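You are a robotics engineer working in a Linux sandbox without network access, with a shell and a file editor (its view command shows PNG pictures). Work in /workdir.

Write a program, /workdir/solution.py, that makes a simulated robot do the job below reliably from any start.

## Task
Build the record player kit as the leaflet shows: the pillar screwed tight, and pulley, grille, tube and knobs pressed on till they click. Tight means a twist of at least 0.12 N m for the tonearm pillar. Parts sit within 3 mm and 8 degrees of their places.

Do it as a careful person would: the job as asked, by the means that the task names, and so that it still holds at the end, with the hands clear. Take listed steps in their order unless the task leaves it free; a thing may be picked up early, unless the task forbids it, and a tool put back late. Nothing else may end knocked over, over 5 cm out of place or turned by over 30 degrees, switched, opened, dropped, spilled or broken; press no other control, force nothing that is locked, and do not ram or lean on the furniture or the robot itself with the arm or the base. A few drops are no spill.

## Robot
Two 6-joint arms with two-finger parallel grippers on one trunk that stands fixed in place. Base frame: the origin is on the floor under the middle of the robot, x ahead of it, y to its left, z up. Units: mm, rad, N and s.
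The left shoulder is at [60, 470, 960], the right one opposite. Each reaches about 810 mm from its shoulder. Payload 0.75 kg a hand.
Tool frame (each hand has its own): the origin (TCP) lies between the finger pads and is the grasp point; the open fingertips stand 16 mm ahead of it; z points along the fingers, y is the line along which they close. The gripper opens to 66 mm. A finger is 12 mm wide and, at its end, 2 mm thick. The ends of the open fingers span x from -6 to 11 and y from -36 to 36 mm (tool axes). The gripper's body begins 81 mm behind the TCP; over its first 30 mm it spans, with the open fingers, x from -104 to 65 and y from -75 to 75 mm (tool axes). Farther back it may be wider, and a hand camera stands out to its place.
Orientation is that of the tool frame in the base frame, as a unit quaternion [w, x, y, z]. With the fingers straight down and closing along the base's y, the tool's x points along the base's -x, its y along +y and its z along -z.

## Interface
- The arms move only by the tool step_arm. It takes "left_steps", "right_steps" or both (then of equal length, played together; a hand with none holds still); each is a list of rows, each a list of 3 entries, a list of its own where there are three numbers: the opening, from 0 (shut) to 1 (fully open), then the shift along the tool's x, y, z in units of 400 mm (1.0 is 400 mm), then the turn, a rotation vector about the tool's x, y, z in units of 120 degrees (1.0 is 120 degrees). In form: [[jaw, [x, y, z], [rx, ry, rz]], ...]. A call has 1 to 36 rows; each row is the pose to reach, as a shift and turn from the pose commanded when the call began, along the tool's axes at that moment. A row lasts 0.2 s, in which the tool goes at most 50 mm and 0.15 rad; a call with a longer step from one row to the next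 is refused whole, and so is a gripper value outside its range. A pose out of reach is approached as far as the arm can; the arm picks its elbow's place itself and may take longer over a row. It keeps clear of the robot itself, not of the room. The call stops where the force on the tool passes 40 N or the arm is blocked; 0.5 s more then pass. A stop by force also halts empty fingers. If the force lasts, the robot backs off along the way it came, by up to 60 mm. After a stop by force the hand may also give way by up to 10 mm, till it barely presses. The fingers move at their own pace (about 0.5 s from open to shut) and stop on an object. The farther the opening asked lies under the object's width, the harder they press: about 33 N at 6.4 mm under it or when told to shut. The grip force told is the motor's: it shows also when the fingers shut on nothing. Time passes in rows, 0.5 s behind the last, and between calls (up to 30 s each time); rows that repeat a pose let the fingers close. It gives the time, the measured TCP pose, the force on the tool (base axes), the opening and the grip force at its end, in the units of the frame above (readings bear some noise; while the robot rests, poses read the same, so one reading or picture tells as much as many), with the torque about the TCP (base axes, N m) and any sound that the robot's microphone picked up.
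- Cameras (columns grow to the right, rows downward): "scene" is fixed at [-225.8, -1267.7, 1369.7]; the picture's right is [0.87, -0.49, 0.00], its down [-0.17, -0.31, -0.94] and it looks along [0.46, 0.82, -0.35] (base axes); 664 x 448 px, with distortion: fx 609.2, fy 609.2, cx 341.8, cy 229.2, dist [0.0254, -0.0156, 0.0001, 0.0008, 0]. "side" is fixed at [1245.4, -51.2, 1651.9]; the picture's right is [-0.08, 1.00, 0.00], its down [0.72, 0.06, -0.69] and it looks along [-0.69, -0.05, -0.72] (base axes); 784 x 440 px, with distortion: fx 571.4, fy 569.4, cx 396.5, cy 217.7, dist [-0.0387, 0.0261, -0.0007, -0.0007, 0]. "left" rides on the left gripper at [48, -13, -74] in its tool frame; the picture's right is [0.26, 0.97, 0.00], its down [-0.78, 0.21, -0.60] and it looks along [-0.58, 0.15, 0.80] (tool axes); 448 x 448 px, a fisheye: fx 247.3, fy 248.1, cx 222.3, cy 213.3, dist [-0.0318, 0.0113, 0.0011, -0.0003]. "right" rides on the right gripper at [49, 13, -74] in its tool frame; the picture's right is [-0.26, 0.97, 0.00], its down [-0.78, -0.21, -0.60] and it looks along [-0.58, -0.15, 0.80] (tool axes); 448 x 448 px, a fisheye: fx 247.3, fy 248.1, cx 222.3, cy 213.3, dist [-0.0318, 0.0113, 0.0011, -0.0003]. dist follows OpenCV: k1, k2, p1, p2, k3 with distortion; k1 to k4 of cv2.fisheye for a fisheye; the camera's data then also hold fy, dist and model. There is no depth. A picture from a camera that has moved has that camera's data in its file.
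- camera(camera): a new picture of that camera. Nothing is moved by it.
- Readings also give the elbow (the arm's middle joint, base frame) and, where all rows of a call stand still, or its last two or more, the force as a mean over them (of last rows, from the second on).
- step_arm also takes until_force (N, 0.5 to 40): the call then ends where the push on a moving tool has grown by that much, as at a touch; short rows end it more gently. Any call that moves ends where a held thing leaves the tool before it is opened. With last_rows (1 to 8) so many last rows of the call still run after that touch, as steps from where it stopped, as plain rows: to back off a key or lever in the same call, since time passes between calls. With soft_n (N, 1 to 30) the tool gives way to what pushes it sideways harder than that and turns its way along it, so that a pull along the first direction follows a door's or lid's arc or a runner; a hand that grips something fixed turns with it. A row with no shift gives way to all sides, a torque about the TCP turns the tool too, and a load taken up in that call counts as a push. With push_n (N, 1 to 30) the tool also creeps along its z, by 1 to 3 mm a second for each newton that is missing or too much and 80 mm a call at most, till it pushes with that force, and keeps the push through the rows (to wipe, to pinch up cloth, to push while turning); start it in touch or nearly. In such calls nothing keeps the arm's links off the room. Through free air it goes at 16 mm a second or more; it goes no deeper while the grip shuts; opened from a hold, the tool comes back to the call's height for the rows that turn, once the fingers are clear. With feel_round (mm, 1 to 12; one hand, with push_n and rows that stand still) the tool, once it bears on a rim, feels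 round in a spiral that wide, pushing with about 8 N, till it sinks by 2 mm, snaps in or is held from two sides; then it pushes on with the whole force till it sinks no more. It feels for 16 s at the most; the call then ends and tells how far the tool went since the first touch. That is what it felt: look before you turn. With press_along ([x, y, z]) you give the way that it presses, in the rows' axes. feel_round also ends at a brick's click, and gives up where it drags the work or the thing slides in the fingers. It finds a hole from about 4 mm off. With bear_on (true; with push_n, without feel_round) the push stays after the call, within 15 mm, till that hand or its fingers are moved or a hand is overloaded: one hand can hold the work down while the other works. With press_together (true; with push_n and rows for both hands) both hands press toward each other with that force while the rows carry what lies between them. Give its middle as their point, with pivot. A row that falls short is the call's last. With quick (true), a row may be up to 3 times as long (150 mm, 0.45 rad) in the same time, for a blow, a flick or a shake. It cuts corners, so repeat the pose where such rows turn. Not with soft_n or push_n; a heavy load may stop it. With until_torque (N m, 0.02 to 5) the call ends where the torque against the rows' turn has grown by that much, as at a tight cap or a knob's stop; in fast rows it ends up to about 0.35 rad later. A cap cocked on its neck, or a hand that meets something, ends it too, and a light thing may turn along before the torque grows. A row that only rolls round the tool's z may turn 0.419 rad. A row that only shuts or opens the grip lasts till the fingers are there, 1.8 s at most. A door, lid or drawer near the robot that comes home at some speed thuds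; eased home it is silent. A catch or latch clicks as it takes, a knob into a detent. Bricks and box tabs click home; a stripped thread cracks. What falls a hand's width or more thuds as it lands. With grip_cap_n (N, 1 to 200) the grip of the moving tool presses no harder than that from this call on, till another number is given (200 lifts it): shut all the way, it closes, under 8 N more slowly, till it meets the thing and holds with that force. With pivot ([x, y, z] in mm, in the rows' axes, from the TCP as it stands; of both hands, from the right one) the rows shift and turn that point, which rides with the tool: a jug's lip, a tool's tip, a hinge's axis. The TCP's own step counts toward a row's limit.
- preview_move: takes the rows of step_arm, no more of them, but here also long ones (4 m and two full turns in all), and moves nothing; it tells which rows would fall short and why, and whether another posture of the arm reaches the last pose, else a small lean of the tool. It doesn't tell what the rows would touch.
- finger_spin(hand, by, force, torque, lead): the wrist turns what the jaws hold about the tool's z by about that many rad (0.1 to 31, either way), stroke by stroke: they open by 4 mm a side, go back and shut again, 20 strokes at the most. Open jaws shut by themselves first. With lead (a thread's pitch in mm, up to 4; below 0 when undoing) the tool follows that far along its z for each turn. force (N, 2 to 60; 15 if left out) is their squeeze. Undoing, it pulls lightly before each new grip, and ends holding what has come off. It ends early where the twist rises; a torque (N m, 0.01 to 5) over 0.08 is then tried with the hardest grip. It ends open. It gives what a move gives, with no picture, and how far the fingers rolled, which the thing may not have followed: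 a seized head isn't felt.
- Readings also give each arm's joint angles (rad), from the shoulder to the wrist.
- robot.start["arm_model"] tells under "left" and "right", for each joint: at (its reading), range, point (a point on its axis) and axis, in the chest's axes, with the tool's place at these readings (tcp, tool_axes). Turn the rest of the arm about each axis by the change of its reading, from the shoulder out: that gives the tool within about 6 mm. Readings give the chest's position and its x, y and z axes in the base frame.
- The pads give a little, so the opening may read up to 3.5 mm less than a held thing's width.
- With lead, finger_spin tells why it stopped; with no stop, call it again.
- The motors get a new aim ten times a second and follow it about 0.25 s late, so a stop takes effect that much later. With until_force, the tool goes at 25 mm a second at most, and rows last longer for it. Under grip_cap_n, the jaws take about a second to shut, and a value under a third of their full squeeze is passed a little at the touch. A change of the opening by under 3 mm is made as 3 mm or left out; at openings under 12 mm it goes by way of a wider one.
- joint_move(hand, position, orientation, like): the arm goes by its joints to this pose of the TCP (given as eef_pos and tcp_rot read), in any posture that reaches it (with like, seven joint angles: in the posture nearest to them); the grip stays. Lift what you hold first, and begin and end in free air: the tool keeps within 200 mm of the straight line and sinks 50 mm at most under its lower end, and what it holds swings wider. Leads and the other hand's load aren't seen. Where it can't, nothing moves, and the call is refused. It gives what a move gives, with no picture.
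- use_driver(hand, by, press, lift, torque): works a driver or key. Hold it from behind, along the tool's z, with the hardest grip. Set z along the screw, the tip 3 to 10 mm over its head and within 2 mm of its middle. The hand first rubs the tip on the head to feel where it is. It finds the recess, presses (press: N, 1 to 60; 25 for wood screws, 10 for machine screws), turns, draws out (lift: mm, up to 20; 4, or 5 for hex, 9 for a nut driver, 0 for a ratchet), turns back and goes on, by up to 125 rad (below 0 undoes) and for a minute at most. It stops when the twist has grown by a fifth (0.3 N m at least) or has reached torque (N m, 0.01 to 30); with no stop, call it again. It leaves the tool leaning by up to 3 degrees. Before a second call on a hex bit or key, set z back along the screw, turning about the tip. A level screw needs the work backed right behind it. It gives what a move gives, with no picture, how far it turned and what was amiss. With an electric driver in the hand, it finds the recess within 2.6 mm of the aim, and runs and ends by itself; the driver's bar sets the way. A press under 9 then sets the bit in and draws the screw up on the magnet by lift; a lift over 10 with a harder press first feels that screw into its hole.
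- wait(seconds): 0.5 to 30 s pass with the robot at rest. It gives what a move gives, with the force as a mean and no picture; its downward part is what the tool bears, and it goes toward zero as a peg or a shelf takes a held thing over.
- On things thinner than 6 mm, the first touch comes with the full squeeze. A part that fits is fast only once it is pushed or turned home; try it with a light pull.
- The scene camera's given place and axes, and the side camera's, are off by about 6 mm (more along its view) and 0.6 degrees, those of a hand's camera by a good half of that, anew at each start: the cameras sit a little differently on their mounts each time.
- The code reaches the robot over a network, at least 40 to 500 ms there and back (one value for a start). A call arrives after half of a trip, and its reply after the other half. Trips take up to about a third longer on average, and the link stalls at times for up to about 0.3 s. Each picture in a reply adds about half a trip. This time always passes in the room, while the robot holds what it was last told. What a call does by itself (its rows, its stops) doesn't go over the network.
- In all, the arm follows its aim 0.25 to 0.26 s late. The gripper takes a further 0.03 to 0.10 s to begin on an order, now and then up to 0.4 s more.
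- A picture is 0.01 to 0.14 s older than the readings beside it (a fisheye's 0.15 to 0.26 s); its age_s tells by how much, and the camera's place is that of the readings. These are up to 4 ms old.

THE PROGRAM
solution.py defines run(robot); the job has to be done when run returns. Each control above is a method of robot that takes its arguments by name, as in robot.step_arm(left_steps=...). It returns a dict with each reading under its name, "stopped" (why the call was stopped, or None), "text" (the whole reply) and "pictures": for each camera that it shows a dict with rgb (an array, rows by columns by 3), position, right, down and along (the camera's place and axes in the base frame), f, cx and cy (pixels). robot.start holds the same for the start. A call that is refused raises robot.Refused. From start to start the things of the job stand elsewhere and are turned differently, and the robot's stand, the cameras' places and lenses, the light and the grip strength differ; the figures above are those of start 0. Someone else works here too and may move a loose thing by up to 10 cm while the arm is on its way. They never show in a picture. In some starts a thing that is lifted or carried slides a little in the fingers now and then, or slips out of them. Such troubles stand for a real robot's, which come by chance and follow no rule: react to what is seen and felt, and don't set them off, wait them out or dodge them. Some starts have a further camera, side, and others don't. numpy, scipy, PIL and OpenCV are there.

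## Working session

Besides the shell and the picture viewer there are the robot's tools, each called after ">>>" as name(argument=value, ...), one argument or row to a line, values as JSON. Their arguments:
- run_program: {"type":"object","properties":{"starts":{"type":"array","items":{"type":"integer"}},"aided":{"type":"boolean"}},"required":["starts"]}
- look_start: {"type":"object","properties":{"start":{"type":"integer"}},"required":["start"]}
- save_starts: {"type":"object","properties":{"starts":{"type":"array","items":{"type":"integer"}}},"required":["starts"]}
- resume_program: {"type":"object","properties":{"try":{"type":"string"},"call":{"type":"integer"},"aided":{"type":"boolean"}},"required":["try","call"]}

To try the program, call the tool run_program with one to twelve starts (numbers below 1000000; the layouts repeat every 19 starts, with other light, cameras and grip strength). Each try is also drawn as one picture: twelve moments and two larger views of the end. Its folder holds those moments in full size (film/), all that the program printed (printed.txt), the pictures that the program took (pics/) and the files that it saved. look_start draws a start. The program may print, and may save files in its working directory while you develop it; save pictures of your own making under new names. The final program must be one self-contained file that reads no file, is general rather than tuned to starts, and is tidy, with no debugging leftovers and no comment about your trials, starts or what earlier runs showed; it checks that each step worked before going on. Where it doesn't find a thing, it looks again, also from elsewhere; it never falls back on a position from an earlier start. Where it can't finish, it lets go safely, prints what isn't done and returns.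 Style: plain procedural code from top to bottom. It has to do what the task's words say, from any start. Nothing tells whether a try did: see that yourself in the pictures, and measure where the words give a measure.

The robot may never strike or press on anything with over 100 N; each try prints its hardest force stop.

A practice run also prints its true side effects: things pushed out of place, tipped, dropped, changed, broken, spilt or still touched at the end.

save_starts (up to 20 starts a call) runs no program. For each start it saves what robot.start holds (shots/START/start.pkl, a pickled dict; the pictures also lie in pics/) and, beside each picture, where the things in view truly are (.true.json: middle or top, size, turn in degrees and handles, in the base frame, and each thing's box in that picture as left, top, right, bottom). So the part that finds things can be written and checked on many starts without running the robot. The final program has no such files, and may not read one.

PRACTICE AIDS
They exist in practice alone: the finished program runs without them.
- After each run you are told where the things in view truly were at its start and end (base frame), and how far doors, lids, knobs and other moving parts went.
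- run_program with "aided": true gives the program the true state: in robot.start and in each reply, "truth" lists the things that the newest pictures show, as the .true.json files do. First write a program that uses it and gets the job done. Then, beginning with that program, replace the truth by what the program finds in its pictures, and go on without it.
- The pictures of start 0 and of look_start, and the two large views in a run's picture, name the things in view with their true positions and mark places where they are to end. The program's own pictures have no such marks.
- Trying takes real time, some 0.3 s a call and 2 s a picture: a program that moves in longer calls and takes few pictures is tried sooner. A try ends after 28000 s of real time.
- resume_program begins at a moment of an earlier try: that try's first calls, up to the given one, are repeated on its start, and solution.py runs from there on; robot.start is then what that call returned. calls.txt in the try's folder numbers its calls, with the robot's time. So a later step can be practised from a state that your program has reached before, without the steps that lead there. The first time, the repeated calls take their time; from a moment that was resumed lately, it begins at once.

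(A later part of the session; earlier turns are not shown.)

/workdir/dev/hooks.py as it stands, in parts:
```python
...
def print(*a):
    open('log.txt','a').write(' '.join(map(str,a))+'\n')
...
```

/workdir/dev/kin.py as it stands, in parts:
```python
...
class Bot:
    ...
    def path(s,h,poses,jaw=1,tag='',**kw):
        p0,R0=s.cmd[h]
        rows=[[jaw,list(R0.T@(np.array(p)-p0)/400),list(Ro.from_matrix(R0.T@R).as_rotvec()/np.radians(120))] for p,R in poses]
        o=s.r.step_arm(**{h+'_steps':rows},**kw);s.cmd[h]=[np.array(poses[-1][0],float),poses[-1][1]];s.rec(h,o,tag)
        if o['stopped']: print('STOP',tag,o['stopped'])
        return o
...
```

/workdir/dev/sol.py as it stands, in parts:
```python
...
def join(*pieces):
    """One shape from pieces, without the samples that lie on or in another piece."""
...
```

>>> run_program(
  starts=[20903,20904,20907,20908,20909,20912,20914,20916,20918,20917,20913,20906],
)

```text
start 20903: the program ran to its end; ended at 2252 s after 1682 calls; force stops 0; side effects: none; picture: runs/058_start20903/film.png
truly, at the start (base frame, mm): player plinth middle [550.0, -26.0, 772.0], turned -92.0 degrees; brass bearing bush middle [506.0, 450.0, 753.0], turned 101.0 degrees; small motor middle [370.0, 360.0, 755.0], turned 51.0 degrees; rubber idler wheel middle [721.0, -400.0, 745.0], turned 37.0 degrees; drive hub middle [470.0, 236.0, 770.0], turned -71.0 degrees; turntable platter middle [600.0, 280.0, 765.0], turned 0.0 degrees; singles adapter middle [410.0, -387.0, 751.0], turned 113.0 degrees; forked arm rest middle [590.0, -310.0, 782.0], turned -90.0 degrees; tonearm middle [547.0, -245.0, 764.0], turned -90.0 degrees; counterweight middle [553.0, -190.0, 752.0], turned -98.0 degrees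; pickup cartridge middle [535.0, -361.0, 758.0], turned 10.0 degrees; small speaker middle [652.0, -392.0, 757.0], turned -10.0 degrees; motor pulley middle [520.0, -279.0, 753.0], turned 34.0 degrees; tonearm pillar middle [718.0, -289.0, 751.0], turned -1.0 degrees; speaker grille middle [564.0, -425.0, 753.0], turned 117.0 degrees; amplifier tube middle [705.0, -342.0, 755.0], turned -30.0 degrees
truly, at the end (base frame, mm): player plinth middle [292.0, -30.0, 772.0], turned -92.0 degrees; brass bearing bush middle [294.0, 25.0, 777.0], turned 46.0 degrees; small motor middle [260.0, 76.0, 781.0], turned 12.0 degrees; rubber idler wheel middle [278.0, 62.0, 798.0], turned 147.0 degrees; drive hub middle [294.0, 26.0, 800.0], turned -20.0 degrees; turntable platter middle [295.0, 26.0, 812.0], turned 28.0 degrees; singles adapter middle [294.0, 25.0, 822.0], turned -142.0 degrees; forked arm rest middle [263.0, -84.0, 802.0], turned -92.0 degrees; tonearm middle [300.0, -85.0, 832.0], turned -91.0 degrees; counterweight middle [381.0, -87.0, 832.0], turned 89.0 degrees; pickup cartridge middle [217.0, -84.0, 833.0], turned -91.0 degrees; small speaker middle [361.0, -144.0, 778.0], turned 23.0 degrees; motor pulley middle [260.0, 76.0, 797.0], turned 76.0 degrees; tonearm pillar middle [352.0, -87.0, 804.0], turned -161.0 degrees; speaker grille middle [361.0, -144.0, 788.0], turned -129.0 degrees; amplifier tube middle [294.0, -142.0, 804.0], turned 18.0 degrees
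The record player is built.

start 20904: the program ran to its end; ended at 3369 s after 1933 calls; force stops 0; side effects: none; picture: runs/058_start20904/film.png
truly, at the start (base frame, mm): player plinth middle [482.0, 3.0, 772.0], turned -170.0 degrees; brass bearing bush middle [442.0, 507.0, 753.0], turned -71.0 degrees; small motor middle [479.0, 177.0, 755.0], turned -7.0 degrees; rubber idler wheel middle [515.0, -383.0, 751.0], turned -90.0 degrees; drive hub middle [370.0, 351.0, 765.0], turned -109.0 degrees; turntable platter middle [600.0, 330.0, 765.0], turned 0.0 degrees; singles adapter middle [444.0, -404.0, 751.0], turned -160.0 degrees; forked arm rest middle [590.0, -260.0, 782.0], turned -90.0 degrees; tonearm middle [547.0, -195.0, 764.0], turned -90.0 degrees; counterweight middle [550.0, -256.0, 758.0], turned -177.0 degrees; pickup cartridge middle [535.0, -319.0, 758.0], turned 159.0 degrees; small speaker middle [665.0, -383.0, 758.0], turned -90.0 degrees; motor pulley middle [564.0, -156.0, 747.0], turned 104.0 degrees; tonearm pillar middle [583.0, -353.0, 770.0], turned 9.0 degrees; speaker grille middle [590.0, -383.0, 753.0], turned -90.0 degrees; amplifier tube middle [760.0, -392.0, 751.0], turned -41.0 degrees
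truly, at the end (base frame, mm): player plinth middle [341.0, -24.0, 772.0], turned -168.0 degrees; brass bearing bush middle [394.0, -13.0, 777.0], turned -134.0 degrees; small motor middle [436.0, 33.0, 781.0], turned -37.0 degrees; rubber idler wheel middle [427.0, 13.0, 798.0], turned -43.0 degrees; drive hub middle [395.0, -12.0, 800.0], turned 31.0 degrees; turntable platter middle [395.0, -12.0, 812.0], turned 41.0 degrees; singles adapter middle [395.0, -12.0, 822.0], turned -34.0 degrees; forked arm rest middle [281.0, -7.0, 802.0], turned -168.0 degrees; tonearm middle [289.0, -43.0, 832.0], turned -169.0 degrees; counterweight middle [305.0, -122.0, 832.0], turned -169.0 degrees; pickup cartridge middle [273.0, 38.0, 833.0], turned 11.0 degrees; small speaker middle [246.0, -118.0, 778.0], turned -118.0 degrees; motor pulley middle [436.0, 33.0, 797.0], turned 95.0 degrees; tonearm pillar middle [300.0, -96.0, 804.0], turned -92.0 degrees; speaker grille middle [246.0, -117.0, 788.0], turned -51.0 degrees; amplifier tube middle [232.0, -52.0, 804.0], turned 145.0 degrees
Setback: the tube is not where it was
The record player is built.

start 20907: the program ran to its end; ended at 4139 s after 2386 calls; force stops 1, the hardest at 40 N; side effects: none; picture: runs/058_start20907/film.png
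truly, at the start (base frame, mm): player plinth middle [476.0, -34.0, 772.0], turned -174.0 degrees; brass bearing bush middle [502.0, 162.0, 759.0], turned 85.0 degrees; small motor middle [363.0, 219.0, 755.0], turned 101.0 degrees; rubber idler wheel middle [725.0, -335.0, 745.0], turned -46.0 degrees; drive hub middle [356.0, 308.0, 762.0], turned -52.0 degrees; turntable platter middle [600.0, 280.0, 765.0], turned 0.0 degrees; singles adapter middle [405.0, -467.0, 750.0], turned -104.0 degrees; forked arm rest middle [590.0, -310.0, 782.0], turned -90.0 degrees; tonearm middle [547.0, -245.0, 764.0], turned -90.0 degrees; counterweight middle [687.0, -255.0, 758.0], turned -56.0 degrees; pickup cartridge middle [705.0, -152.0, 748.0], turned 15.0 degrees; small speaker middle [665.0, -433.0, 758.0], turned -90.0 degrees; motor pulley middle [538.0, -382.0, 753.0], turned 32.0 degrees; tonearm pillar middle [626.0, -290.0, 757.0], turned -139.0 degrees; speaker grille middle [590.0, -433.0, 753.0], turned -90.0 degrees; amplifier tube middle [629.0, -359.0, 756.0], turned -168.0 degrees
truly, at the end (base frame, mm): player plinth middle [330.0, -27.0, 772.0], turned -179.0 degrees; brass bearing bush middle [385.0, -27.0, 777.0], turned 63.0 degrees; small motor middle [435.0, 11.0, 781.0], turned -136.0 degrees; rubber idler wheel middle [422.0, -8.0, 798.0], turned 17.0 degrees; drive hub middle [385.0, -27.0, 800.0], turned -137.0 degrees; turntable platter middle [386.0, -27.0, 812.0], turned 136.0 degrees; singles adapter middle [386.0, -26.0, 822.0], turned -87.0 degrees; forked arm rest middle [275.0, -1.0, 802.0], turned -179.0 degrees; tonearm middle [275.0, -37.0, 832.0], turned -179.0 degrees; counterweight middle [277.0, -117.0, 832.0], turned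 1.0 degrees; pickup cartridge middle [273.0, 46.0, 833.0], turned -179.0 degrees; small speaker middle [219.0, -101.0, 778.0], turned -68.0 degrees; motor pulley middle [435.0, 11.0, 797.0], turned 163.0 degrees; tonearm pillar middle [276.0, -90.0, 804.0], turned -71.0 degrees; speaker grille middle [219.0, -101.0, 788.0], turned -59.0 degrees; amplifier tube middle [218.0, -34.0, 804.0], turned 72.0 degrees
Setback: the plinth is not where it was
The record player is built.

start 20908: the program ran to its end; ended at 2406 s after 1763 calls; force stops 0; side effects: none; picture: runs/058_start20908/film.png
truly, at the start (base frame, mm): player plinth middle [550.0, 120.0, 772.0], turned -90.0 degrees; brass bearing bush middle [524.0, 535.0, 759.0], turned -157.0 degrees; small motor middle [364.0, 504.0, 755.0], turned -111.0 degrees; rubber idler wheel middle [507.0, -263.0, 751.0], turned -118.0 degrees; drive hub middle [462.0, 445.0, 770.0], turned 126.0 degrees; turntable platter middle [602.0, 413.0, 765.0], turned 0.0 degrees; singles adapter middle [440.0, -283.0, 751.0], turned -90.0 degrees; forked arm rest middle [590.0, -160.0, 782.0], turned -90.0 degrees; tonearm middle [522.0, -77.0, 755.0], turned -106.0 degrees; counterweight middle [546.0, -135.0, 758.0], turned 53.0 degrees; pickup cartridge middle [590.0, -220.0, 760.0], turned -90.0 degrees; small speaker middle [722.0, -235.0, 751.0], turned 73.0 degrees; motor pulley middle [533.0, -205.0, 753.0], turned 32.0 degrees; tonearm pillar middle [687.0, -119.0, 757.0], turned 36.0 degrees; speaker grille middle [590.0, -283.0, 753.0], turned -90.0 degrees; amplifier tube middle [672.0, -57.0, 754.0], turned 74.0 degrees
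truly, at the end (base frame, mm): player plinth middle [291.0, 89.0, 772.0], turned -90.0 degrees; brass bearing bush middle [291.0, 144.0, 777.0], turned 153.0 degrees; small motor middle [255.0, 194.0, 781.0], turned 151.0 degrees; rubber idler wheel middle [274.0, 181.0, 798.0], turned 43.0 degrees; drive hub middle [291.0, 144.0, 800.0], turned 176.0 degrees; turntable platter middle [291.0, 144.0, 812.0], turned 43.0 degrees; singles adapter middle [291.0, 145.0, 822.0], turned 166.0 degrees; forked arm rest middle [262.0, 34.0, 802.0], turned 89.0 degrees; tonearm middle [299.0, 34.0, 832.0], turned -90.0 degrees; counterweight middle [380.0, 34.0, 832.0], turned 91.0 degrees; pickup cartridge middle [216.0, 34.0, 833.0], turned -91.0 degrees; small speaker middle [361.0, -24.0, 778.0], turned 153.0 degrees; motor pulley middle [255.0, 194.0, 797.0], turned -2.0 degrees; tonearm pillar middle [352.0, 33.0, 804.0], turned 124.0 degrees; speaker grille middle [362.0, -24.0, 788.0], turned 14.0 degrees; amplifier tube middle [295.0, -23.0, 804.0], turned 39.0 degrees
Setback: the pillar is not held as it should be
Setback: the tube couldn't be taken as it lay
The record player is built.

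start 20909: the program ran to its end; ended at 2505 s after 1900 calls; force stops 0; side effects: none; picture: runs/058_start20909/film.png
truly, at the start (base frame, mm): player plinth middle [531.0, 69.0, 772.0], turned 79.0 degrees; brass bearing bush middle [460.0, 477.0, 759.0], turned 145.0 degrees; small motor middle [407.0, 334.0, 766.0], turned -122.0 degrees; rubber idler wheel middle [515.0, -333.0, 751.0], turned -90.0 degrees; drive hub middle [436.0, 401.0, 777.0], turned -87.0 degrees; turntable platter middle [595.0, 409.0, 765.0], turned 3.0 degrees; singles adapter middle [423.0, -332.0, 751.0], turned -1.0 degrees; forked arm rest middle [590.0, -210.0, 782.0], turned -90.0 degrees; tonearm middle [547.0, -145.0, 764.0], turned -90.0 degrees; counterweight middle [693.0, -136.0, 758.0], turned -15.0 degrees; pickup cartridge middle [590.0, -270.0, 760.0], turned -90.0 degrees; small speaker middle [693.0, -325.0, 758.0], turned 1.0 degrees; motor pulley middle [554.0, -258.0, 753.0], turned -18.0 degrees; tonearm pillar middle [720.0, -186.0, 752.0], turned -38.0 degrees; speaker grille middle [577.0, -324.0, 753.0], turned 8.0 degrees; amplifier tube middle [756.0, -258.0, 751.0], turned -171.0 degrees
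truly, at the end (base frame, mm): player plinth middle [330.0, 49.0, 772.0], turned 72.0 degrees; brass bearing bush middle [313.0, -3.0, 777.0], turned 78.0 degrees; small motor middle [332.0, -62.0, 781.0], turned -111.0 degrees; rubber idler wheel middle [318.0, -44.0, 798.0], turned -39.0 degrees; drive hub middle [313.0, -4.0, 800.0], turned -149.0 degrees; turntable platter middle [312.0, -4.0, 812.0], turned -152.0 degrees; singles adapter middle [312.0, -4.0, 822.0], turned -1.0 degrees; forked arm rest middle [374.0, 93.0, 802.0], turned -108.0 degrees; tonearm middle [339.0, 104.0, 832.0], turned 71.0 degrees; counterweight middle [263.0, 130.0, 832.0], turned 71.0 degrees; pickup cartridge middle [417.0, 77.0, 835.0], turned -110.0 degrees; small speaker middle [296.0, 178.0, 778.0], turned 7.0 degrees; motor pulley middle [332.0, -62.0, 797.0], turned 70.0 degrees; tonearm pillar middle [288.0, 121.0, 804.0], turned -92.0 degrees; speaker grille middle [296.0, 178.0, 788.0], turned -38.0 degrees; amplifier tube middle [360.0, 157.0, 804.0], turned 70.0 degrees
The record player is built.

start 20912: the program ran to its end; ended at 2285 s after 1614 calls; force stops 0; side effects: none; picture: runs/058_start20912/film.png
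truly, at the start (base frame, mm): player plinth middle [550.0, 20.0, 772.0], turned -90.0 degrees; brass bearing bush middle [464.0, 415.0, 759.0], turned 160.0 degrees; small motor middle [449.0, 243.0, 767.0], turned -84.0 degrees; rubber idler wheel middle [515.0, -383.0, 751.0], turned -90.0 degrees; drive hub middle [436.0, 359.0, 770.0], turned 154.0 degrees; turntable platter middle [600.0, 344.0, 765.0], turned 6.0 degrees; singles adapter middle [454.0, -393.0, 751.0], turned 19.0 degrees; forked arm rest middle [590.0, -260.0, 782.0], turned -90.0 degrees; tonearm middle [547.0, -195.0, 764.0], turned -90.0 degrees; counterweight middle [671.0, -173.0, 758.0], turned -147.0 degrees; pickup cartridge middle [625.0, -240.0, 758.0], turned 169.0 degrees; small speaker middle [665.0, -383.0, 758.0], turned -90.0 degrees; motor pulley middle [515.0, -320.0, 753.0], turned -90.0 degrees; tonearm pillar middle [595.0, -149.0, 751.0], turned 80.0 degrees; speaker grille middle [590.0, -383.0, 753.0], turned -90.0 degrees; amplifier tube middle [563.0, -307.0, 757.0], turned 56.0 degrees
truly, at the end (base frame, mm): player plinth middle [290.0, -16.0, 772.0], turned -91.0 degrees; brass bearing bush middle [290.0, 40.0, 777.0], turned 107.0 degrees; small motor middle [256.0, 90.0, 781.0], turned -135.0 degrees; rubber idler wheel middle [274.0, 77.0, 798.0], turned -55.0 degrees; drive hub middle [290.0, 40.0, 800.0], turned 138.0 degrees; turntable platter middle [290.0, 39.0, 812.0], turned 30.0 degrees; singles adapter middle [290.0, 40.0, 822.0], turned 88.0 degrees; forked arm rest middle [262.0, -70.0, 802.0], turned -91.0 degrees; tonearm middle [299.0, -70.0, 832.0], turned -91.0 degrees; counterweight middle [380.0, -71.0, 832.0], turned 89.0 degrees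; pickup cartridge middle [216.0, -68.0, 833.0], turned -90.0 degrees; small speaker middle [361.0, -128.0, 778.0], turned 5.0 degrees; motor pulley middle [256.0, 90.0, 797.0], turned 22.0 degrees; tonearm pillar middle [352.0, -71.0, 804.0], turned 0.0 degrees; speaker grille middle [361.0, -128.0, 788.0], turned 13.0 degrees; amplifier tube middle [294.0, -128.0, 804.0], turned -80.0 degrees
The record player is built.

start 20914: the program ran to its end; ended at 2370 s after 1594 calls; force stops 0; side effects: none; picture: runs/058_start20914/film.png
truly, at the start (base frame, mm): player plinth middle [550.0, -30.0, 772.0], turned -90.0 degrees; brass bearing bush middle [387.0, 363.0, 752.0], turned 116.0 degrees; small motor middle [495.0, 137.0, 761.0], turned -105.0 degrees; rubber idler wheel middle [508.0, -407.0, 751.0], turned -84.0 degrees; drive hub middle [372.0, 214.0, 764.0], turned 112.0 degrees; turntable platter middle [600.0, 280.0, 765.0], turned 0.0 degrees; singles adapter middle [443.0, -420.0, 751.0], turned 90.0 degrees; forked arm rest middle [590.0, -310.0, 782.0], turned -90.0 degrees; tonearm middle [547.0, -245.0, 764.0], turned -90.0 degrees; counterweight middle [632.0, -323.0, 758.0], turned -99.0 degrees; pickup cartridge middle [620.0, -195.0, 751.0], turned 69.0 degrees; small speaker middle [665.0, -433.0, 758.0], turned -90.0 degrees; motor pulley middle [545.0, -205.0, 747.0], turned -76.0 degrees; tonearm pillar middle [715.0, -384.0, 755.0], turned -50.0 degrees; speaker grille middle [590.0, -433.0, 753.0], turned -90.0 degrees; amplifier tube middle [521.0, -268.0, 756.0], turned 120.0 degrees
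truly, at the end (base frame, mm): player plinth middle [292.0, -35.0, 772.0], turned -90.0 degrees; brass bearing bush middle [292.0, 21.0, 777.0], turned 157.0 degrees; small motor middle [256.0, 71.0, 781.0], turned 155.0 degrees; rubber idler wheel middle [275.0, 57.0, 798.0], turned 21.0 degrees; drive hub middle [291.0, 21.0, 800.0], turned 107.0 degrees; turntable platter middle [292.0, 20.0, 812.0], turned 31.0 degrees; singles adapter middle [292.0, 21.0, 822.0], turned 108.0 degrees; forked arm rest middle [264.0, -90.0, 802.0], turned -89.0 degrees; tonearm middle [301.0, -89.0, 832.0], turned -90.0 degrees; counterweight middle [381.0, -89.0, 832.0], turned 90.0 degrees; pickup cartridge middle [218.0, -89.0, 833.0], turned 91.0 degrees; small speaker middle [364.0, -147.0, 778.0], turned 103.0 degrees; motor pulley middle [256.0, 71.0, 797.0], turned -63.0 degrees; tonearm pillar middle [354.0, -90.0, 804.0], turned -101.0 degrees; speaker grille middle [364.0, -147.0, 788.0], turned 22.0 degrees; amplifier tube middle [297.0, -147.0, 804.0], turned 79.0 degrees
Setback: the motor is not where it was
Setback: the bush is not held as it should be
Setback: the speaker is not held as it should be
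Setback: the speaker is not held as it should be
The record player is built.

start 20916: the program ran to its end; ended at 2480 s after 1728 calls; force stops 0; side effects: none; picture: runs/058_start20916/film.png
truly, at the start (base frame, mm): player plinth middle [550.0, 20.0, 772.0], turned -90.0 degrees; brass bearing bush middle [409.0, 432.0, 759.0], turned -11.0 degrees; small motor middle [410.0, 179.0, 755.0], turned 13.0 degrees; rubber idler wheel middle [521.0, -357.0, 751.0], turned 85.0 degrees; drive hub middle [473.0, 302.0, 770.0], turned 91.0 degrees; turntable platter middle [595.0, 323.0, 765.0], turned -3.0 degrees; singles adapter middle [465.0, -373.0, 751.0], turned -29.0 degrees; forked arm rest middle [590.0, -260.0, 782.0], turned -90.0 degrees; tonearm middle [547.0, -195.0, 764.0], turned -90.0 degrees; counterweight middle [695.0, -148.0, 752.0], turned -158.0 degrees; pickup cartridge middle [552.0, -249.0, 758.0], turned -11.0 degrees; small speaker middle [665.0, -383.0, 758.0], turned -90.0 degrees; motor pulley middle [626.0, -149.0, 747.0], turned 178.0 degrees; tonearm pillar middle [677.0, -237.0, 757.0], turned -74.0 degrees; speaker grille middle [590.0, -383.0, 753.0], turned -90.0 degrees; amplifier tube middle [678.0, -284.0, 757.0], turned 180.0 degrees
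truly, at the end (base frame, mm): player plinth middle [291.0, 18.0, 772.0], turned -90.0 degrees; brass bearing bush middle [290.0, 74.0, 777.0], turned -57.0 degrees; small motor middle [255.0, 124.0, 781.0], turned -78.0 degrees; rubber idler wheel middle [274.0, 111.0, 798.0], turned -30.0 degrees; drive hub middle [291.0, 74.0, 800.0], turned 60.0 degrees; turntable platter middle [291.0, 73.0, 812.0], turned 29.0 degrees; singles adapter middle [291.0, 74.0, 822.0], turned 149.0 degrees; forked arm rest middle [262.0, -37.0, 802.0], turned -91.0 degrees; tonearm middle [299.0, -37.0, 832.0], turned -90.0 degrees; counterweight middle [379.0, -38.0, 832.0], turned -90.0 degrees; pickup cartridge middle [217.0, -37.0, 833.0], turned -91.0 degrees; small speaker middle [363.0, -94.0, 778.0], turned -73.0 degrees; motor pulley middle [255.0, 124.0, 797.0], turned -169.0 degrees; tonearm pillar middle [353.0, -37.0, 804.0], turned -4.0 degrees; speaker grille middle [363.0, -94.0, 788.0], turned 6.0 degrees; amplifier tube middle [296.0, -94.0, 804.0], turned -74.0 degrees
Setback: the fingers missed the pillar
Setback: the speaker is not held as it should be
The record player is built.

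start 20918: the program ran to its end; ended at 2393 s after 1726 calls; force stops 1, the hardest at 41 N; side effects: none; picture: runs/058_start20918/film.png
truly, at the start (base frame, mm): player plinth middle [506.0, -33.0, 772.0], turned 176.0 degrees; brass bearing bush middle [693.0, 166.0, 759.0], turned 160.0 degrees; small motor middle [488.0, 169.0, 766.0], turned 123.0 degrees; rubber idler wheel middle [510.0, -407.0, 751.0], turned -174.0 degrees; drive hub middle [449.0, 287.0, 777.0], turned -91.0 degrees; turntable platter middle [609.0, 284.0, 765.0], turned -1.0 degrees; singles adapter middle [440.0, -433.0, 751.0], turned -90.0 degrees; forked arm rest middle [590.0, -310.0, 782.0], turned -90.0 degrees; tonearm middle [547.0, -245.0, 764.0], turned -90.0 degrees; counterweight middle [679.0, -241.0, 758.0], turned 114.0 degrees; pickup cartridge middle [677.0, -286.0, 758.0], turned -11.0 degrees; small speaker middle [665.0, -433.0, 758.0], turned -90.0 degrees; motor pulley middle [555.0, -333.0, 753.0], turned 177.0 degrees; tonearm pillar middle [549.0, -292.0, 757.0], turned 2.0 degrees; speaker grille middle [590.0, -433.0, 753.0], turned -90.0 degrees; amplifier tube middle [692.0, -330.0, 757.0], turned -113.0 degrees
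truly, at the end (base frame, mm): player plinth middle [353.0, -15.0, 772.0], turned 169.0 degrees; brass bearing bush middle [407.0, -26.0, 777.0], turned -165.0 degrees; small motor middle [463.0, 0.0, 781.0], turned 169.0 degrees; rubber idler wheel middle [447.0, -16.0, 798.0], turned -79.0 degrees; drive hub middle [407.0, -26.0, 800.0], turned -113.0 degrees; turntable platter middle [407.0, -26.0, 812.0], turned 64.0 degrees; singles adapter middle [407.0, -26.0, 822.0], turned -93.0 degrees; forked arm rest middle [304.0, 23.0, 802.0], turned 169.0 degrees; tonearm middle [297.0, -14.0, 832.0], turned 169.0 degrees; counterweight middle [282.0, -94.0, 832.0], turned 169.0 degrees; pickup cartridge middle [313.0, 67.0, 833.0], turned -11.0 degrees; small speaker middle [229.0, -64.0, 778.0], turned -40.0 degrees; motor pulley middle [463.0, 0.0, 797.0], turned 151.0 degrees; tonearm pillar middle [288.0, -66.0, 804.0], turned -128.0 degrees; speaker grille middle [230.0, -65.0, 788.0], turned -78.0 degrees; amplifier tube middle [242.0, 1.0, 804.0], turned -38.0 degrees
Setback: the fingers missed the cartridge
Setback: the bush is not where it was
The record player is built.

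start 20917: the program ran to its end; ended at 2334 s after 1638 calls; force stops 0; side effects: none; picture: runs/058_start20917/film.png
truly, at the start (base frame, mm): player plinth middle [550.0, -30.0, 772.0], turned -90.0 degrees; brass bearing bush middle [404.0, 379.0, 759.0], turned -4.0 degrees; small motor middle [638.0, 137.0, 761.0], turned -13.0 degrees; rubber idler wheel middle [515.0, -433.0, 751.0], turned -90.0 degrees; drive hub middle [432.0, 324.0, 770.0], turned -160.0 degrees; turntable platter middle [591.0, 282.0, 765.0], turned 3.0 degrees; singles adapter middle [406.0, -468.0, 750.0], turned -165.0 degrees; forked arm rest middle [590.0, -310.0, 782.0], turned -90.0 degrees; tonearm middle [560.0, -248.0, 757.0], turned -110.0 degrees; counterweight middle [515.0, -309.0, 758.0], turned -90.0 degrees; pickup cartridge middle [715.0, -310.0, 750.0], turned 151.0 degrees; small speaker middle [665.0, -433.0, 758.0], turned -90.0 degrees; motor pulley middle [692.0, -228.0, 753.0], turned 95.0 degrees; tonearm pillar middle [550.0, -352.0, 758.0], turned 141.0 degrees; speaker grille middle [590.0, -433.0, 753.0], turned -90.0 degrees; amplifier tube middle [670.0, -335.0, 757.0], turned 47.0 degrees
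truly, at the end (base frame, mm): player plinth middle [301.0, -27.0, 772.0], turned -88.0 degrees; brass bearing bush middle [299.0, 28.0, 777.0], turned -48.0 degrees; small motor middle [262.0, 77.0, 781.0], turned 135.0 degrees; rubber idler wheel middle [281.0, 64.0, 798.0], turned 25.0 degrees; drive hub middle [299.0, 28.0, 800.0], turned -99.0 degrees; turntable platter middle [299.0, 28.0, 812.0], turned 32.0 degrees; singles adapter middle [299.0, 28.0, 822.0], turned -161.0 degrees; forked arm rest middle [275.0, -83.0, 802.0], turned -88.0 degrees; tonearm middle [312.0, -82.0, 832.0], turned -88.0 degrees; counterweight middle [393.0, -79.0, 832.0], turned 92.0 degrees; pickup cartridge middle [229.0, -85.0, 834.0], turned -87.0 degrees; small speaker middle [377.0, -137.0, 778.0], turned 23.0 degrees; motor pulley middle [262.0, 77.0, 797.0], turned -102.0 degrees; tonearm pillar middle [365.0, -80.0, 804.0], turned -69.0 degrees; speaker grille middle [377.0, -137.0, 788.0], turned 25.0 degrees; amplifier tube middle [310.0, -139.0, 804.0], turned -105.0 degrees
Setback: the motor is not where it was
The record player is built.

start 20913: the program ran to its end; ended at 2093 s after 1573 calls; force stops 0; side effects: none; picture: runs/058_start20913/film.png
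truly, at the start (base frame, mm): player plinth middle [551.0, -20.0, 772.0], turned -91.0 degrees; brass bearing bush middle [458.0, 223.0, 763.0], turned 174.0 degrees; small motor middle [471.0, 321.0, 766.0], turned 93.0 degrees; rubber idler wheel middle [508.0, -307.0, 754.0], turned 53.0 degrees; drive hub middle [409.0, 335.0, 776.0], turned 88.0 degrees; turntable platter middle [598.0, 299.0, 765.0], turned -4.0 degrees; singles adapter middle [504.0, -374.0, 751.0], turned -132.0 degrees; forked arm rest middle [590.0, -310.0, 782.0], turned -90.0 degrees; tonearm middle [547.0, -245.0, 764.0], turned -90.0 degrees; counterweight middle [569.0, -183.0, 749.0], turned -6.0 degrees; pickup cartridge middle [740.0, -317.0, 748.0], turned -29.0 degrees; small speaker middle [717.0, -438.0, 755.0], turned -46.0 degrees; motor pulley middle [631.0, -339.0, 753.0], turned 99.0 degrees; tonearm pillar middle [625.0, -288.0, 757.0], turned 143.0 degrees; speaker grille middle [614.0, -414.0, 753.0], turned 148.0 degrees; amplifier tube middle [744.0, -374.0, 751.0], turned 179.0 degrees
truly, at the end (base frame, mm): player plinth middle [308.0, -19.0, 772.0], turned -89.0 degrees; brass bearing bush middle [307.0, 37.0, 777.0], turned 114.0 degrees; small motor middle [270.0, 85.0, 781.0], turned 44.0 degrees; rubber idler wheel middle [289.0, 73.0, 798.0], turned -9.0 degrees; drive hub middle [307.0, 37.0, 800.0], turned 54.0 degrees; turntable platter middle [307.0, 37.0, 812.0], turned 30.0 degrees; singles adapter middle [307.0, 37.0, 822.0], turned -116.0 degrees; forked arm rest middle [281.0, -74.0, 802.0], turned -89.0 degrees; tonearm middle [317.0, -74.0, 832.0], turned -89.0 degrees; counterweight middle [398.0, -72.0, 832.0], turned -89.0 degrees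; pickup cartridge middle [235.0, -75.0, 834.0], turned 90.0 degrees; small speaker middle [382.0, -130.0, 778.0], turned 102.0 degrees; motor pulley middle [270.0, 85.0, 797.0], turned -127.0 degrees; tonearm pillar middle [371.0, -73.0, 804.0], turned 51.0 degrees; speaker grille middle [381.0, -130.0, 788.0], turned -75.0 degrees; amplifier tube middle [314.0, -131.0, 804.0], turned -41.0 degrees
The record player is built.

start 20906: the program ran to its end; ended at 2763 s after 2074 calls; force stops 2, the hardest at 41 N; side effects: none; picture: runs/058_start20906/film.png
truly, at the start (base frame, mm): player plinth middle [479.0, -19.0, 772.0], turned 167.0 degrees; brass bearing bush middle [470.0, 212.0, 759.0], turned -88.0 degrees; small motor middle [413.0, 131.0, 755.0], turned -136.0 degrees; rubber idler wheel middle [515.0, -433.0, 751.0], turned -90.0 degrees; drive hub middle [462.0, 326.0, 770.0], turned 166.0 degrees; turntable platter middle [600.0, 280.0, 765.0], turned 0.0 degrees; singles adapter middle [412.0, -236.0, 751.0], turned 78.0 degrees; forked arm rest middle [590.0, -310.0, 782.0], turned -90.0 degrees; tonearm middle [547.0, -245.0, 764.0], turned -90.0 degrees; counterweight middle [650.0, -337.0, 758.0], turned 140.0 degrees; pickup cartridge middle [541.0, -364.0, 758.0], turned -115.0 degrees; small speaker middle [674.0, -406.0, 758.0], turned 21.0 degrees; motor pulley middle [714.0, -333.0, 747.0], turned 89.0 degrees; tonearm pillar middle [636.0, -296.0, 757.0], turned -79.0 degrees; speaker grille middle [590.0, -433.0, 753.0], turned -90.0 degrees; amplifier tube middle [743.0, -289.0, 751.0], turned 168.0 degrees
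truly, at the end (base frame, mm): player plinth middle [362.0, -28.0, 772.0], turned 165.0 degrees; brass bearing bush middle [415.0, -42.0, 777.0], turned -38.0 degrees; small motor middle [472.0, -19.0, 781.0], turned -114.0 degrees; rubber idler wheel middle [456.0, -34.0, 798.0], turned -89.0 degrees; drive hub middle [415.0, -42.0, 800.0], turned 87.0 degrees; turntable platter middle [415.0, -41.0, 812.0], turned 21.0 degrees; singles adapter middle [415.0, -42.0, 822.0], turned 91.0 degrees; forked arm rest middle [316.0, 13.0, 802.0], turned 165.0 degrees; tonearm middle [307.0, -22.0, 832.0], turned 165.0 degrees; counterweight middle [287.0, -99.0, 832.0], turned 165.0 degrees; pickup cartridge middle [329.0, 58.0, 834.0], turned 167.0 degrees; small speaker middle [236.0, -69.0, 778.0], turned -55.0 degrees; motor pulley middle [472.0, -19.0, 797.0], turned -31.0 degrees; tonearm pillar middle [293.0, -74.0, 804.0], turned -74.0 degrees; speaker grille middle [236.0, -69.0, 788.0], turned -79.0 degrees; amplifier tube middle [253.0, -4.0, 804.0], turned 97.0 degrees
Setback: the pulley is not held as it should be
Setback: the pulley is not held as it should be
The record player is built.
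```

```bash
cd /workdir && ls runs/058_start20909 runs/058_start20909/film; ls runs/058_start20909/pics | tail -5; cat dev/sheet.py; cat dev/sheet2.py; tail -3 runs/058_start20909/calls.txt
```

```text
runs/058_start20909:
calls.txt
film
film.png
pics
printed.txt
solution.py

runs/058_start20909/film:
00_0s.png
01_55s.png
02_112s.png
03_233s.png
04_399s.png
05_606s.png
06_876s.png
07_1085s.png
08_1334s.png
09_1741s.png
10_2140s.png
11_2505s.png
896_right.png
899_right.json
899_right.png
904_left.json
904_left.png
# sheet.py run_start from to [size] : contact sheet of the program's pictures
import sys,glob,cv2,numpy as np,os
r,s=sys.argv[1].split('_');a,b=int(sys.argv[2]),int(sys.argv[3]);z=int(sys.argv[4]) if sys.argv[4:] else 224
F=sorted((int(os.path.basename(f).split('_')[0]),f) for f in glob.glob(f'/workdir/runs/{r}_start{s}/pics/*.png'))
I=[]
for n,f in F:
    if a<=n<=b:
        im=cv2.resize(cv2.imread(f)[40:360,64:384],(z,z),interpolation=cv2.INTER_AREA);cv2.putText(im,str(n)+f.split('_')[-1][0],(2,14),0,.5,(0,255,255),1);I.append(im)
w=1344//z
I+=[I[0]*0]*(-len(I)%w)
cv2.imwrite('/workdir/v/a.png',np.vstack([np.hstack(I[i:i+w]) for i in range(0,len(I),w)]))
# sheet2.py size run_start:n,n,n ... : one row of the program's pictures per argument
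import sys,glob,cv2,numpy as np
z=int(sys.argv[1]);R=[]
for a in sys.argv[2:]:
    rs,ns=a.split(':');r,s=rs.split('_');I=[]
    for n in ns.split(','):
        f=glob.glob(f'/workdir/runs/{r}_start{s}/pics/{int(n):03d}_*.png')[0]
        im=cv2.resize(cv2.imread(f)[20:380,44:404],(z,z),interpolation=cv2.INTER_AREA);cv2.putText(im,n+f.split('_')[-1][0],(2,14),0,.5,(0,255,255),1);I.append(im)
    R.append(I)
w=max(map(len,R))
cv2.imwrite('/workdir/v/a.png',np.vstack([np.hstack(I+[I[0]*0]*(w-len(I))) for I in R]))
1898 2499.5 s step_arm
1899 2499.5 s camera
1900 2504.8 s step_arm
```

View /workdir/runs/058_start20909/film.png

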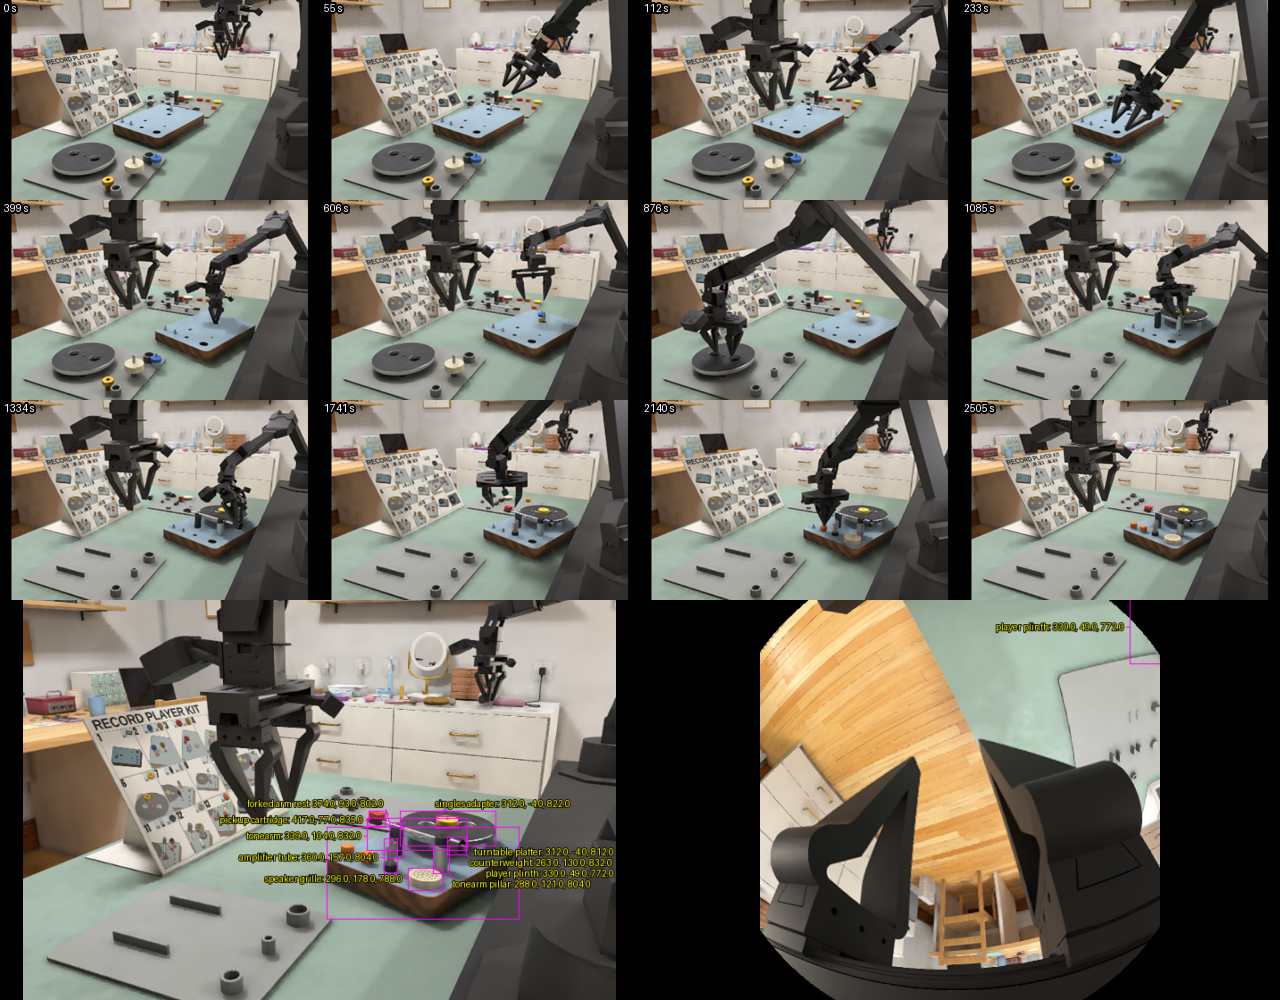

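```bash
cd /workdir/dev && cat > ends.py <<'E'
# ends.py run : close-ups of knobs and cartridge from the last pictures of each try
import sys,glob,cv2,numpy as np,os,json
I=[]
for d in sorted(glob.glob(f'/workdir/runs/{sys.argv[1]}_*')):
    F=[f for n,f in sorted((int(os.path.basename(f).split('_')[0]),f) for f in glob.glob(d+'/pics/*.png'))][-21:]
    best={}
    for f in F:
        im=cv2.imread(f);h,s,v=cv2.split(cv2.cvtColor(im,cv2.COLOR_BGR2HSV))
        for k,m,cnt in(('k',(h>6)&(h<18)&(s>140)&(v>110),2),('c',((h<5)|(h>170))&(s>130)&(v>70),1)):
            n,_,st,ce=cv2.connectedComponentsWithStats(cv2.morphologyEx(m.astype(np.uint8),cv2.MORPH_OPEN,np.ones((7,7))))
            o=[i for i in np.argsort(-st[:,4]) if i and 150<st[i,4]<3500 and st[i,4]>.5*st[i,2]*st[i,3] and 50<ce[i,0]<400 and 40<ce[i,1]<300][:cnt]
            if len(o)==cnt and np.ptp(ce[o],axis=0).max()<110 and st[o[-1],4]>best.get(k,(0,))[0]: best[k]=(st[o[-1],4],cv2.getRectSubPix(im,(150,150) if cnt==2 else (90,90),tuple(ce[o].mean(0))))
    for k in 'kc':
        im=cv2.resize(best[k][1],(200,200),interpolation=cv2.INTER_CUBIC) if k in best else np.zeros((200,200,3),np.uint8)
        cv2.putText(im,d[-5:],(2,14),0,.5,(0,255,255),1);I.append(im)
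I+=[I[0]*0]*(-len(I)%8)
cv2.imwrite('/workdir/v/a.png',np.vstack([np.hstack(I[i:i+8]) for i in range(0,len(I),8)]))
E
rm -f ../v/a.png; python3 ends.py 058
cat > meas.py <<'E'
import numpy as np,sys
N=dict(plinth=(0,0,772),bush=(-55,0,777),motor=(-105,-36,781),idler=(-92,-17.3,798),hub=(-55,0,800),platter=(-55,0,812),adapter=(-55,0,822),rest=(55,-28,802),tonearm=(55,9,832),cw=(55,89,832),cart=(55,-74,833),speaker=(112,72,778),pulley=(-105,-36,797),pillar=(55,62,804),grille=(112,72,788),tube=(112,5,804))
Q=np.array(list(N.values()),float);q=Q[:,0]+1j*Q[:,1];fix=[i for i,n in enumerate(N) if n in('plinth','bush','motor','pillar','speaker','tube')]
for l in sys.stdin:
    s,*v=l.split();P=np.array(v,float).reshape(-1,3);p=P[:,0]+1j*P[:,1]
    r=((p[fix]-p[fix].mean())*np.conj(q[fix]-q[fix].mean())).sum();r/=abs(r)
    e=(p-p[fix].mean())/r+q[fix].mean()-q;E=np.hypot(abs(e),P[:,2]-Q[:,2]);o=np.argsort(-E)[:3]
    print(s,'; '.join('%s %.1f (%.1f %.1f %.0f)'%(list(N)[i],E[i],e[i].real,e[i].imag,P[i,2]-Q[i,2]) for i in o))
E
python3 meas.py <<'E'
20903 292 -30 772 294 25 777 260 76 781 278 62 798 294 26 800 295 26 812 294 25 822 263 -84 802 300 -85 832 381 -87 832 217 -84 833 361 -144 778 260 76 797 352 -87 804 361 -144 788 294 -142 804
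20904 341 -24 772 394 -13 777 436 33 781 427 13 798 395 -12 800 395 -12 812 395 -12 822 281 -7 802 289 -43 832 305 -122 832 273 38 833 246 -118 778 436 33 797 300 -96 804 246 -117 788 232 -52 804
20907 330 -27 772 385 -27 777 435 11 781 422 -8 798 385 -27 800 386 -27 812 386 -26 822 275 -1 802 275 -37 832 277 -117 832 273 46 833 219 -101 778 435 11 797 276 -90 804 219 -101 788 218 -34 804
20908 291 89 772 291 144 777 255 194 781 274 181 798 291 144 800 291 144 812 291 145 822 262 34 802 299 34 832 380 34 832 216 34 833 361 -24 778 255 194 797 352 33 804 362 -24 788 295 -23 804
20909 330 49 772 313 -3 777 332 -62 781 318 -44 798 313 -4 800 312 -4 812 312 -4 822 374 93 802 339 104 832 263 130 832 417 77 835 296 178 778 332 -62 797 288 121 804 296 178 788 360 157 804
20912 290 -16 772 290 40 777 256 90 781 274 77 798 290 40 800 290 39 812 290 40 822 262 -70 802 299 -70 832 380 -71 832 216 -68 833 361 -128 778 256 90 797 352 -71 804 361 -128 788 294 -128 804
20914 292 -35 772 292 21 777 256 71 781 275 57 798 291 21 800 292 20 812 292 21 822 264 -90 802 301 -89 832 381 -89 832 218 -89 833 364 -147 778 256 71 797 354 -90 804 364 -147 788 297 -147 804
20916 291 18 772 290 74 777 255 124 781 274 111 798 291 74 800 291 73 812 291 74 822 262 -37 802 299 -37 832 379 -38 832 217 -37 833 363 -94 778 255 124 797 353 -37 804 363 -94 788 296 -94 804
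20918 353 -15 772 407 -26 777 463 0 781 447 -16 798 407 -26 800 407 -26 812 407 -26 822 304 23 802 297 -14 832 282 -94 832 313 67 833 229 -64 778 463 0 797 288 -66 804 230 -65 788 242 1 804
20917 301 -27 772 299 28 777 262 77 781 281 64 798 299 28 800 299 28 812 299 28 822 275 -83 802 312 -82 832 393 -79 832 229 -85 834 377 -137 778 262 77 797 365 -80 804 377 -137 788 310 -139 804
20913 308 -19 772 307 37 777 270 85 781 289 73 798 307 37 800 307 37 812 307 37 822 281 -74 802 317 -74 832 398 -72 832 235 -75 834 382 -130 778 270 85 797 371 -73 804 381 -130 788 314 -131 804
20906 362 -28 772 415 -42 777 472 -19 781 456 -34 798 415 -42 800 415 -41 812 415 -42 822 316 13 802 307 -22 832 287 -99 832 329 58 834 236 -69 778 472 -19 797 293 -74 804 236 -69 788 253 -4 804
E
```

```text
20903 cw 1.7 (-0.8 1.5 0); cart 1.4 (1.4 0.4 0); platter 1.4 (-1.0 0.9 0)
20904 cart 1.8 (-1.7 -0.8 0); tonearm 1.3 (-0.5 -1.2 0); rest 1.1 (-0.2 -1.1 0)
20907 platter 1.2 (-0.9 0.7 0); rest 1.0 (-0.3 1.0 0); adapter 1.0 (-0.9 -0.3 0)
20908 cw 1.4 (-1.0 1.0 0); adapter 1.2 (-1.2 0.0 0); speaker 0.6 (0.2 -0.5 0)
20909 cart 2.6 (-1.7 -0.1 2); adapter 1.3 (-1.1 0.7 0); platter 1.3 (-1.1 0.7 0)
20912 cart 1.8 (-1.7 0.3 0); cw 1.4 (-0.4 1.4 0); platter 0.9 (0.5 -0.8 0)
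20914 hub 1.3 (-0.6 -1.1 0); cw 0.8 (-0.8 0.0 0); tonearm 0.7 (-0.7 0.0 0)
20916 cw 1.6 (1.3 -0.8 0); bush 1.1 (-0.7 -0.8 0); tonearm 0.9 (0.3 -0.8 0)
20918 cw 1.9 (-0.3 1.9 0); cart 0.9 (0.1 0.9 0); pillar 0.9 (-0.8 0.2 0)
20917 cart 1.1 (0.5 -0.0 1); cw 1.1 (-0.1 1.1 0); bush 0.4 (-0.1 -0.4 0)
20913 cart 1.0 (-0.1 0.3 1); bush 0.9 (-0.9 0.0 0); platter 0.9 (-0.9 0.0 0)
20906 cart 1.8 (-1.4 -0.6 1); cw 1.2 (-0.4 -1.1 0); motor 0.8 (0.8 -0.2 0)
```

View /workdir/v/a.png

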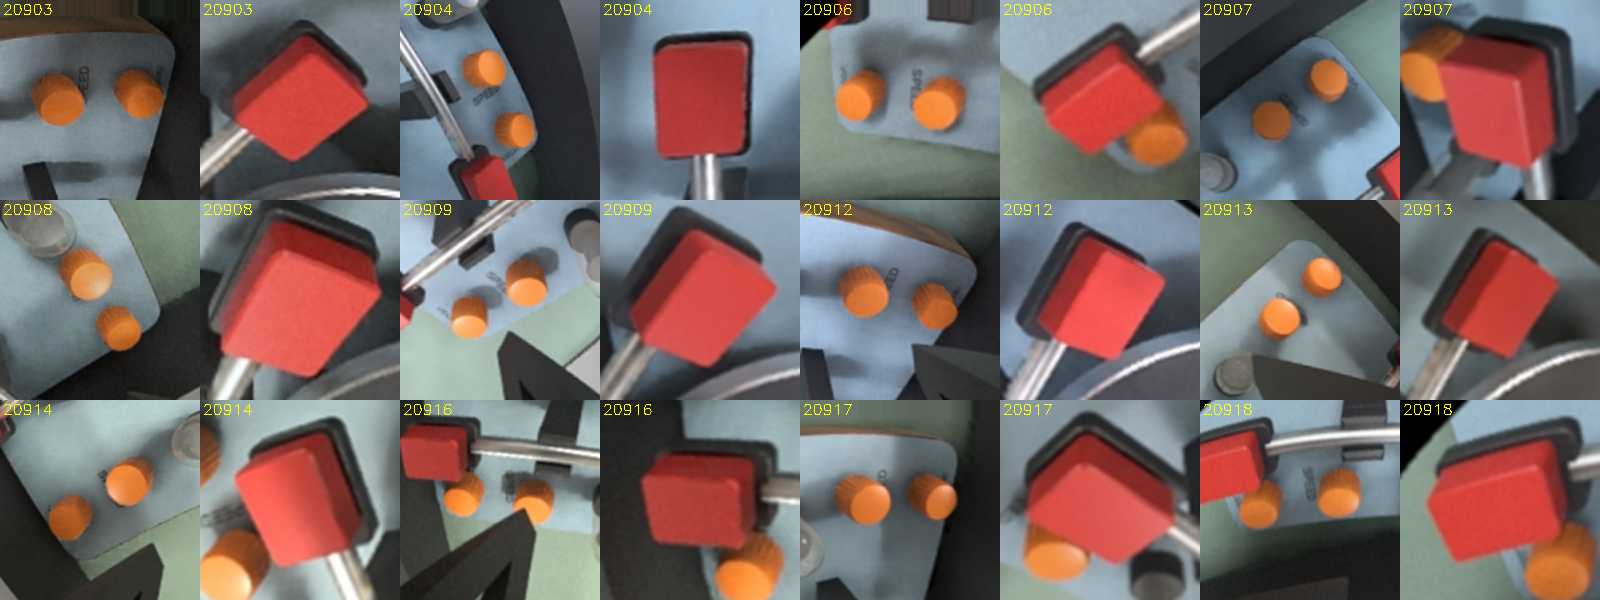

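```bash
cd /workdir && cmp solution.py dev/final_058.py && echo same && wc -l solution.py && python -c "import ast;ast.parse(open('solution.py').read());print('parses')" && grep -n -i -E "truth|open\(|pickle|imwrite|\.save|np\.load|debug|start [0-9]|trial" solution.py | head -20; ls
```

```text
same
2303 solution.py
parses
1843:    trial = dict(arm["open view"], joints=arm["joints"], width=arm["width"])
1844:    place_view(arm, trial)
1849:        points = transform(trial["tool"] @ inverse(station), ring_round(spot, 14))
1850:        in_view = sample(trial["free"], project(trial, points)).all() and not hidden(held, trial["pose"][:3, 3], points).any()
__pycache__
build.sh
dev
ed.py
pics
rect.py
runs
shots
solution.py
src
src_039
src_043
src_044
src_045
src_046
src_051
src_052
src_055
src_057
src_058
start0
up.py
v
```

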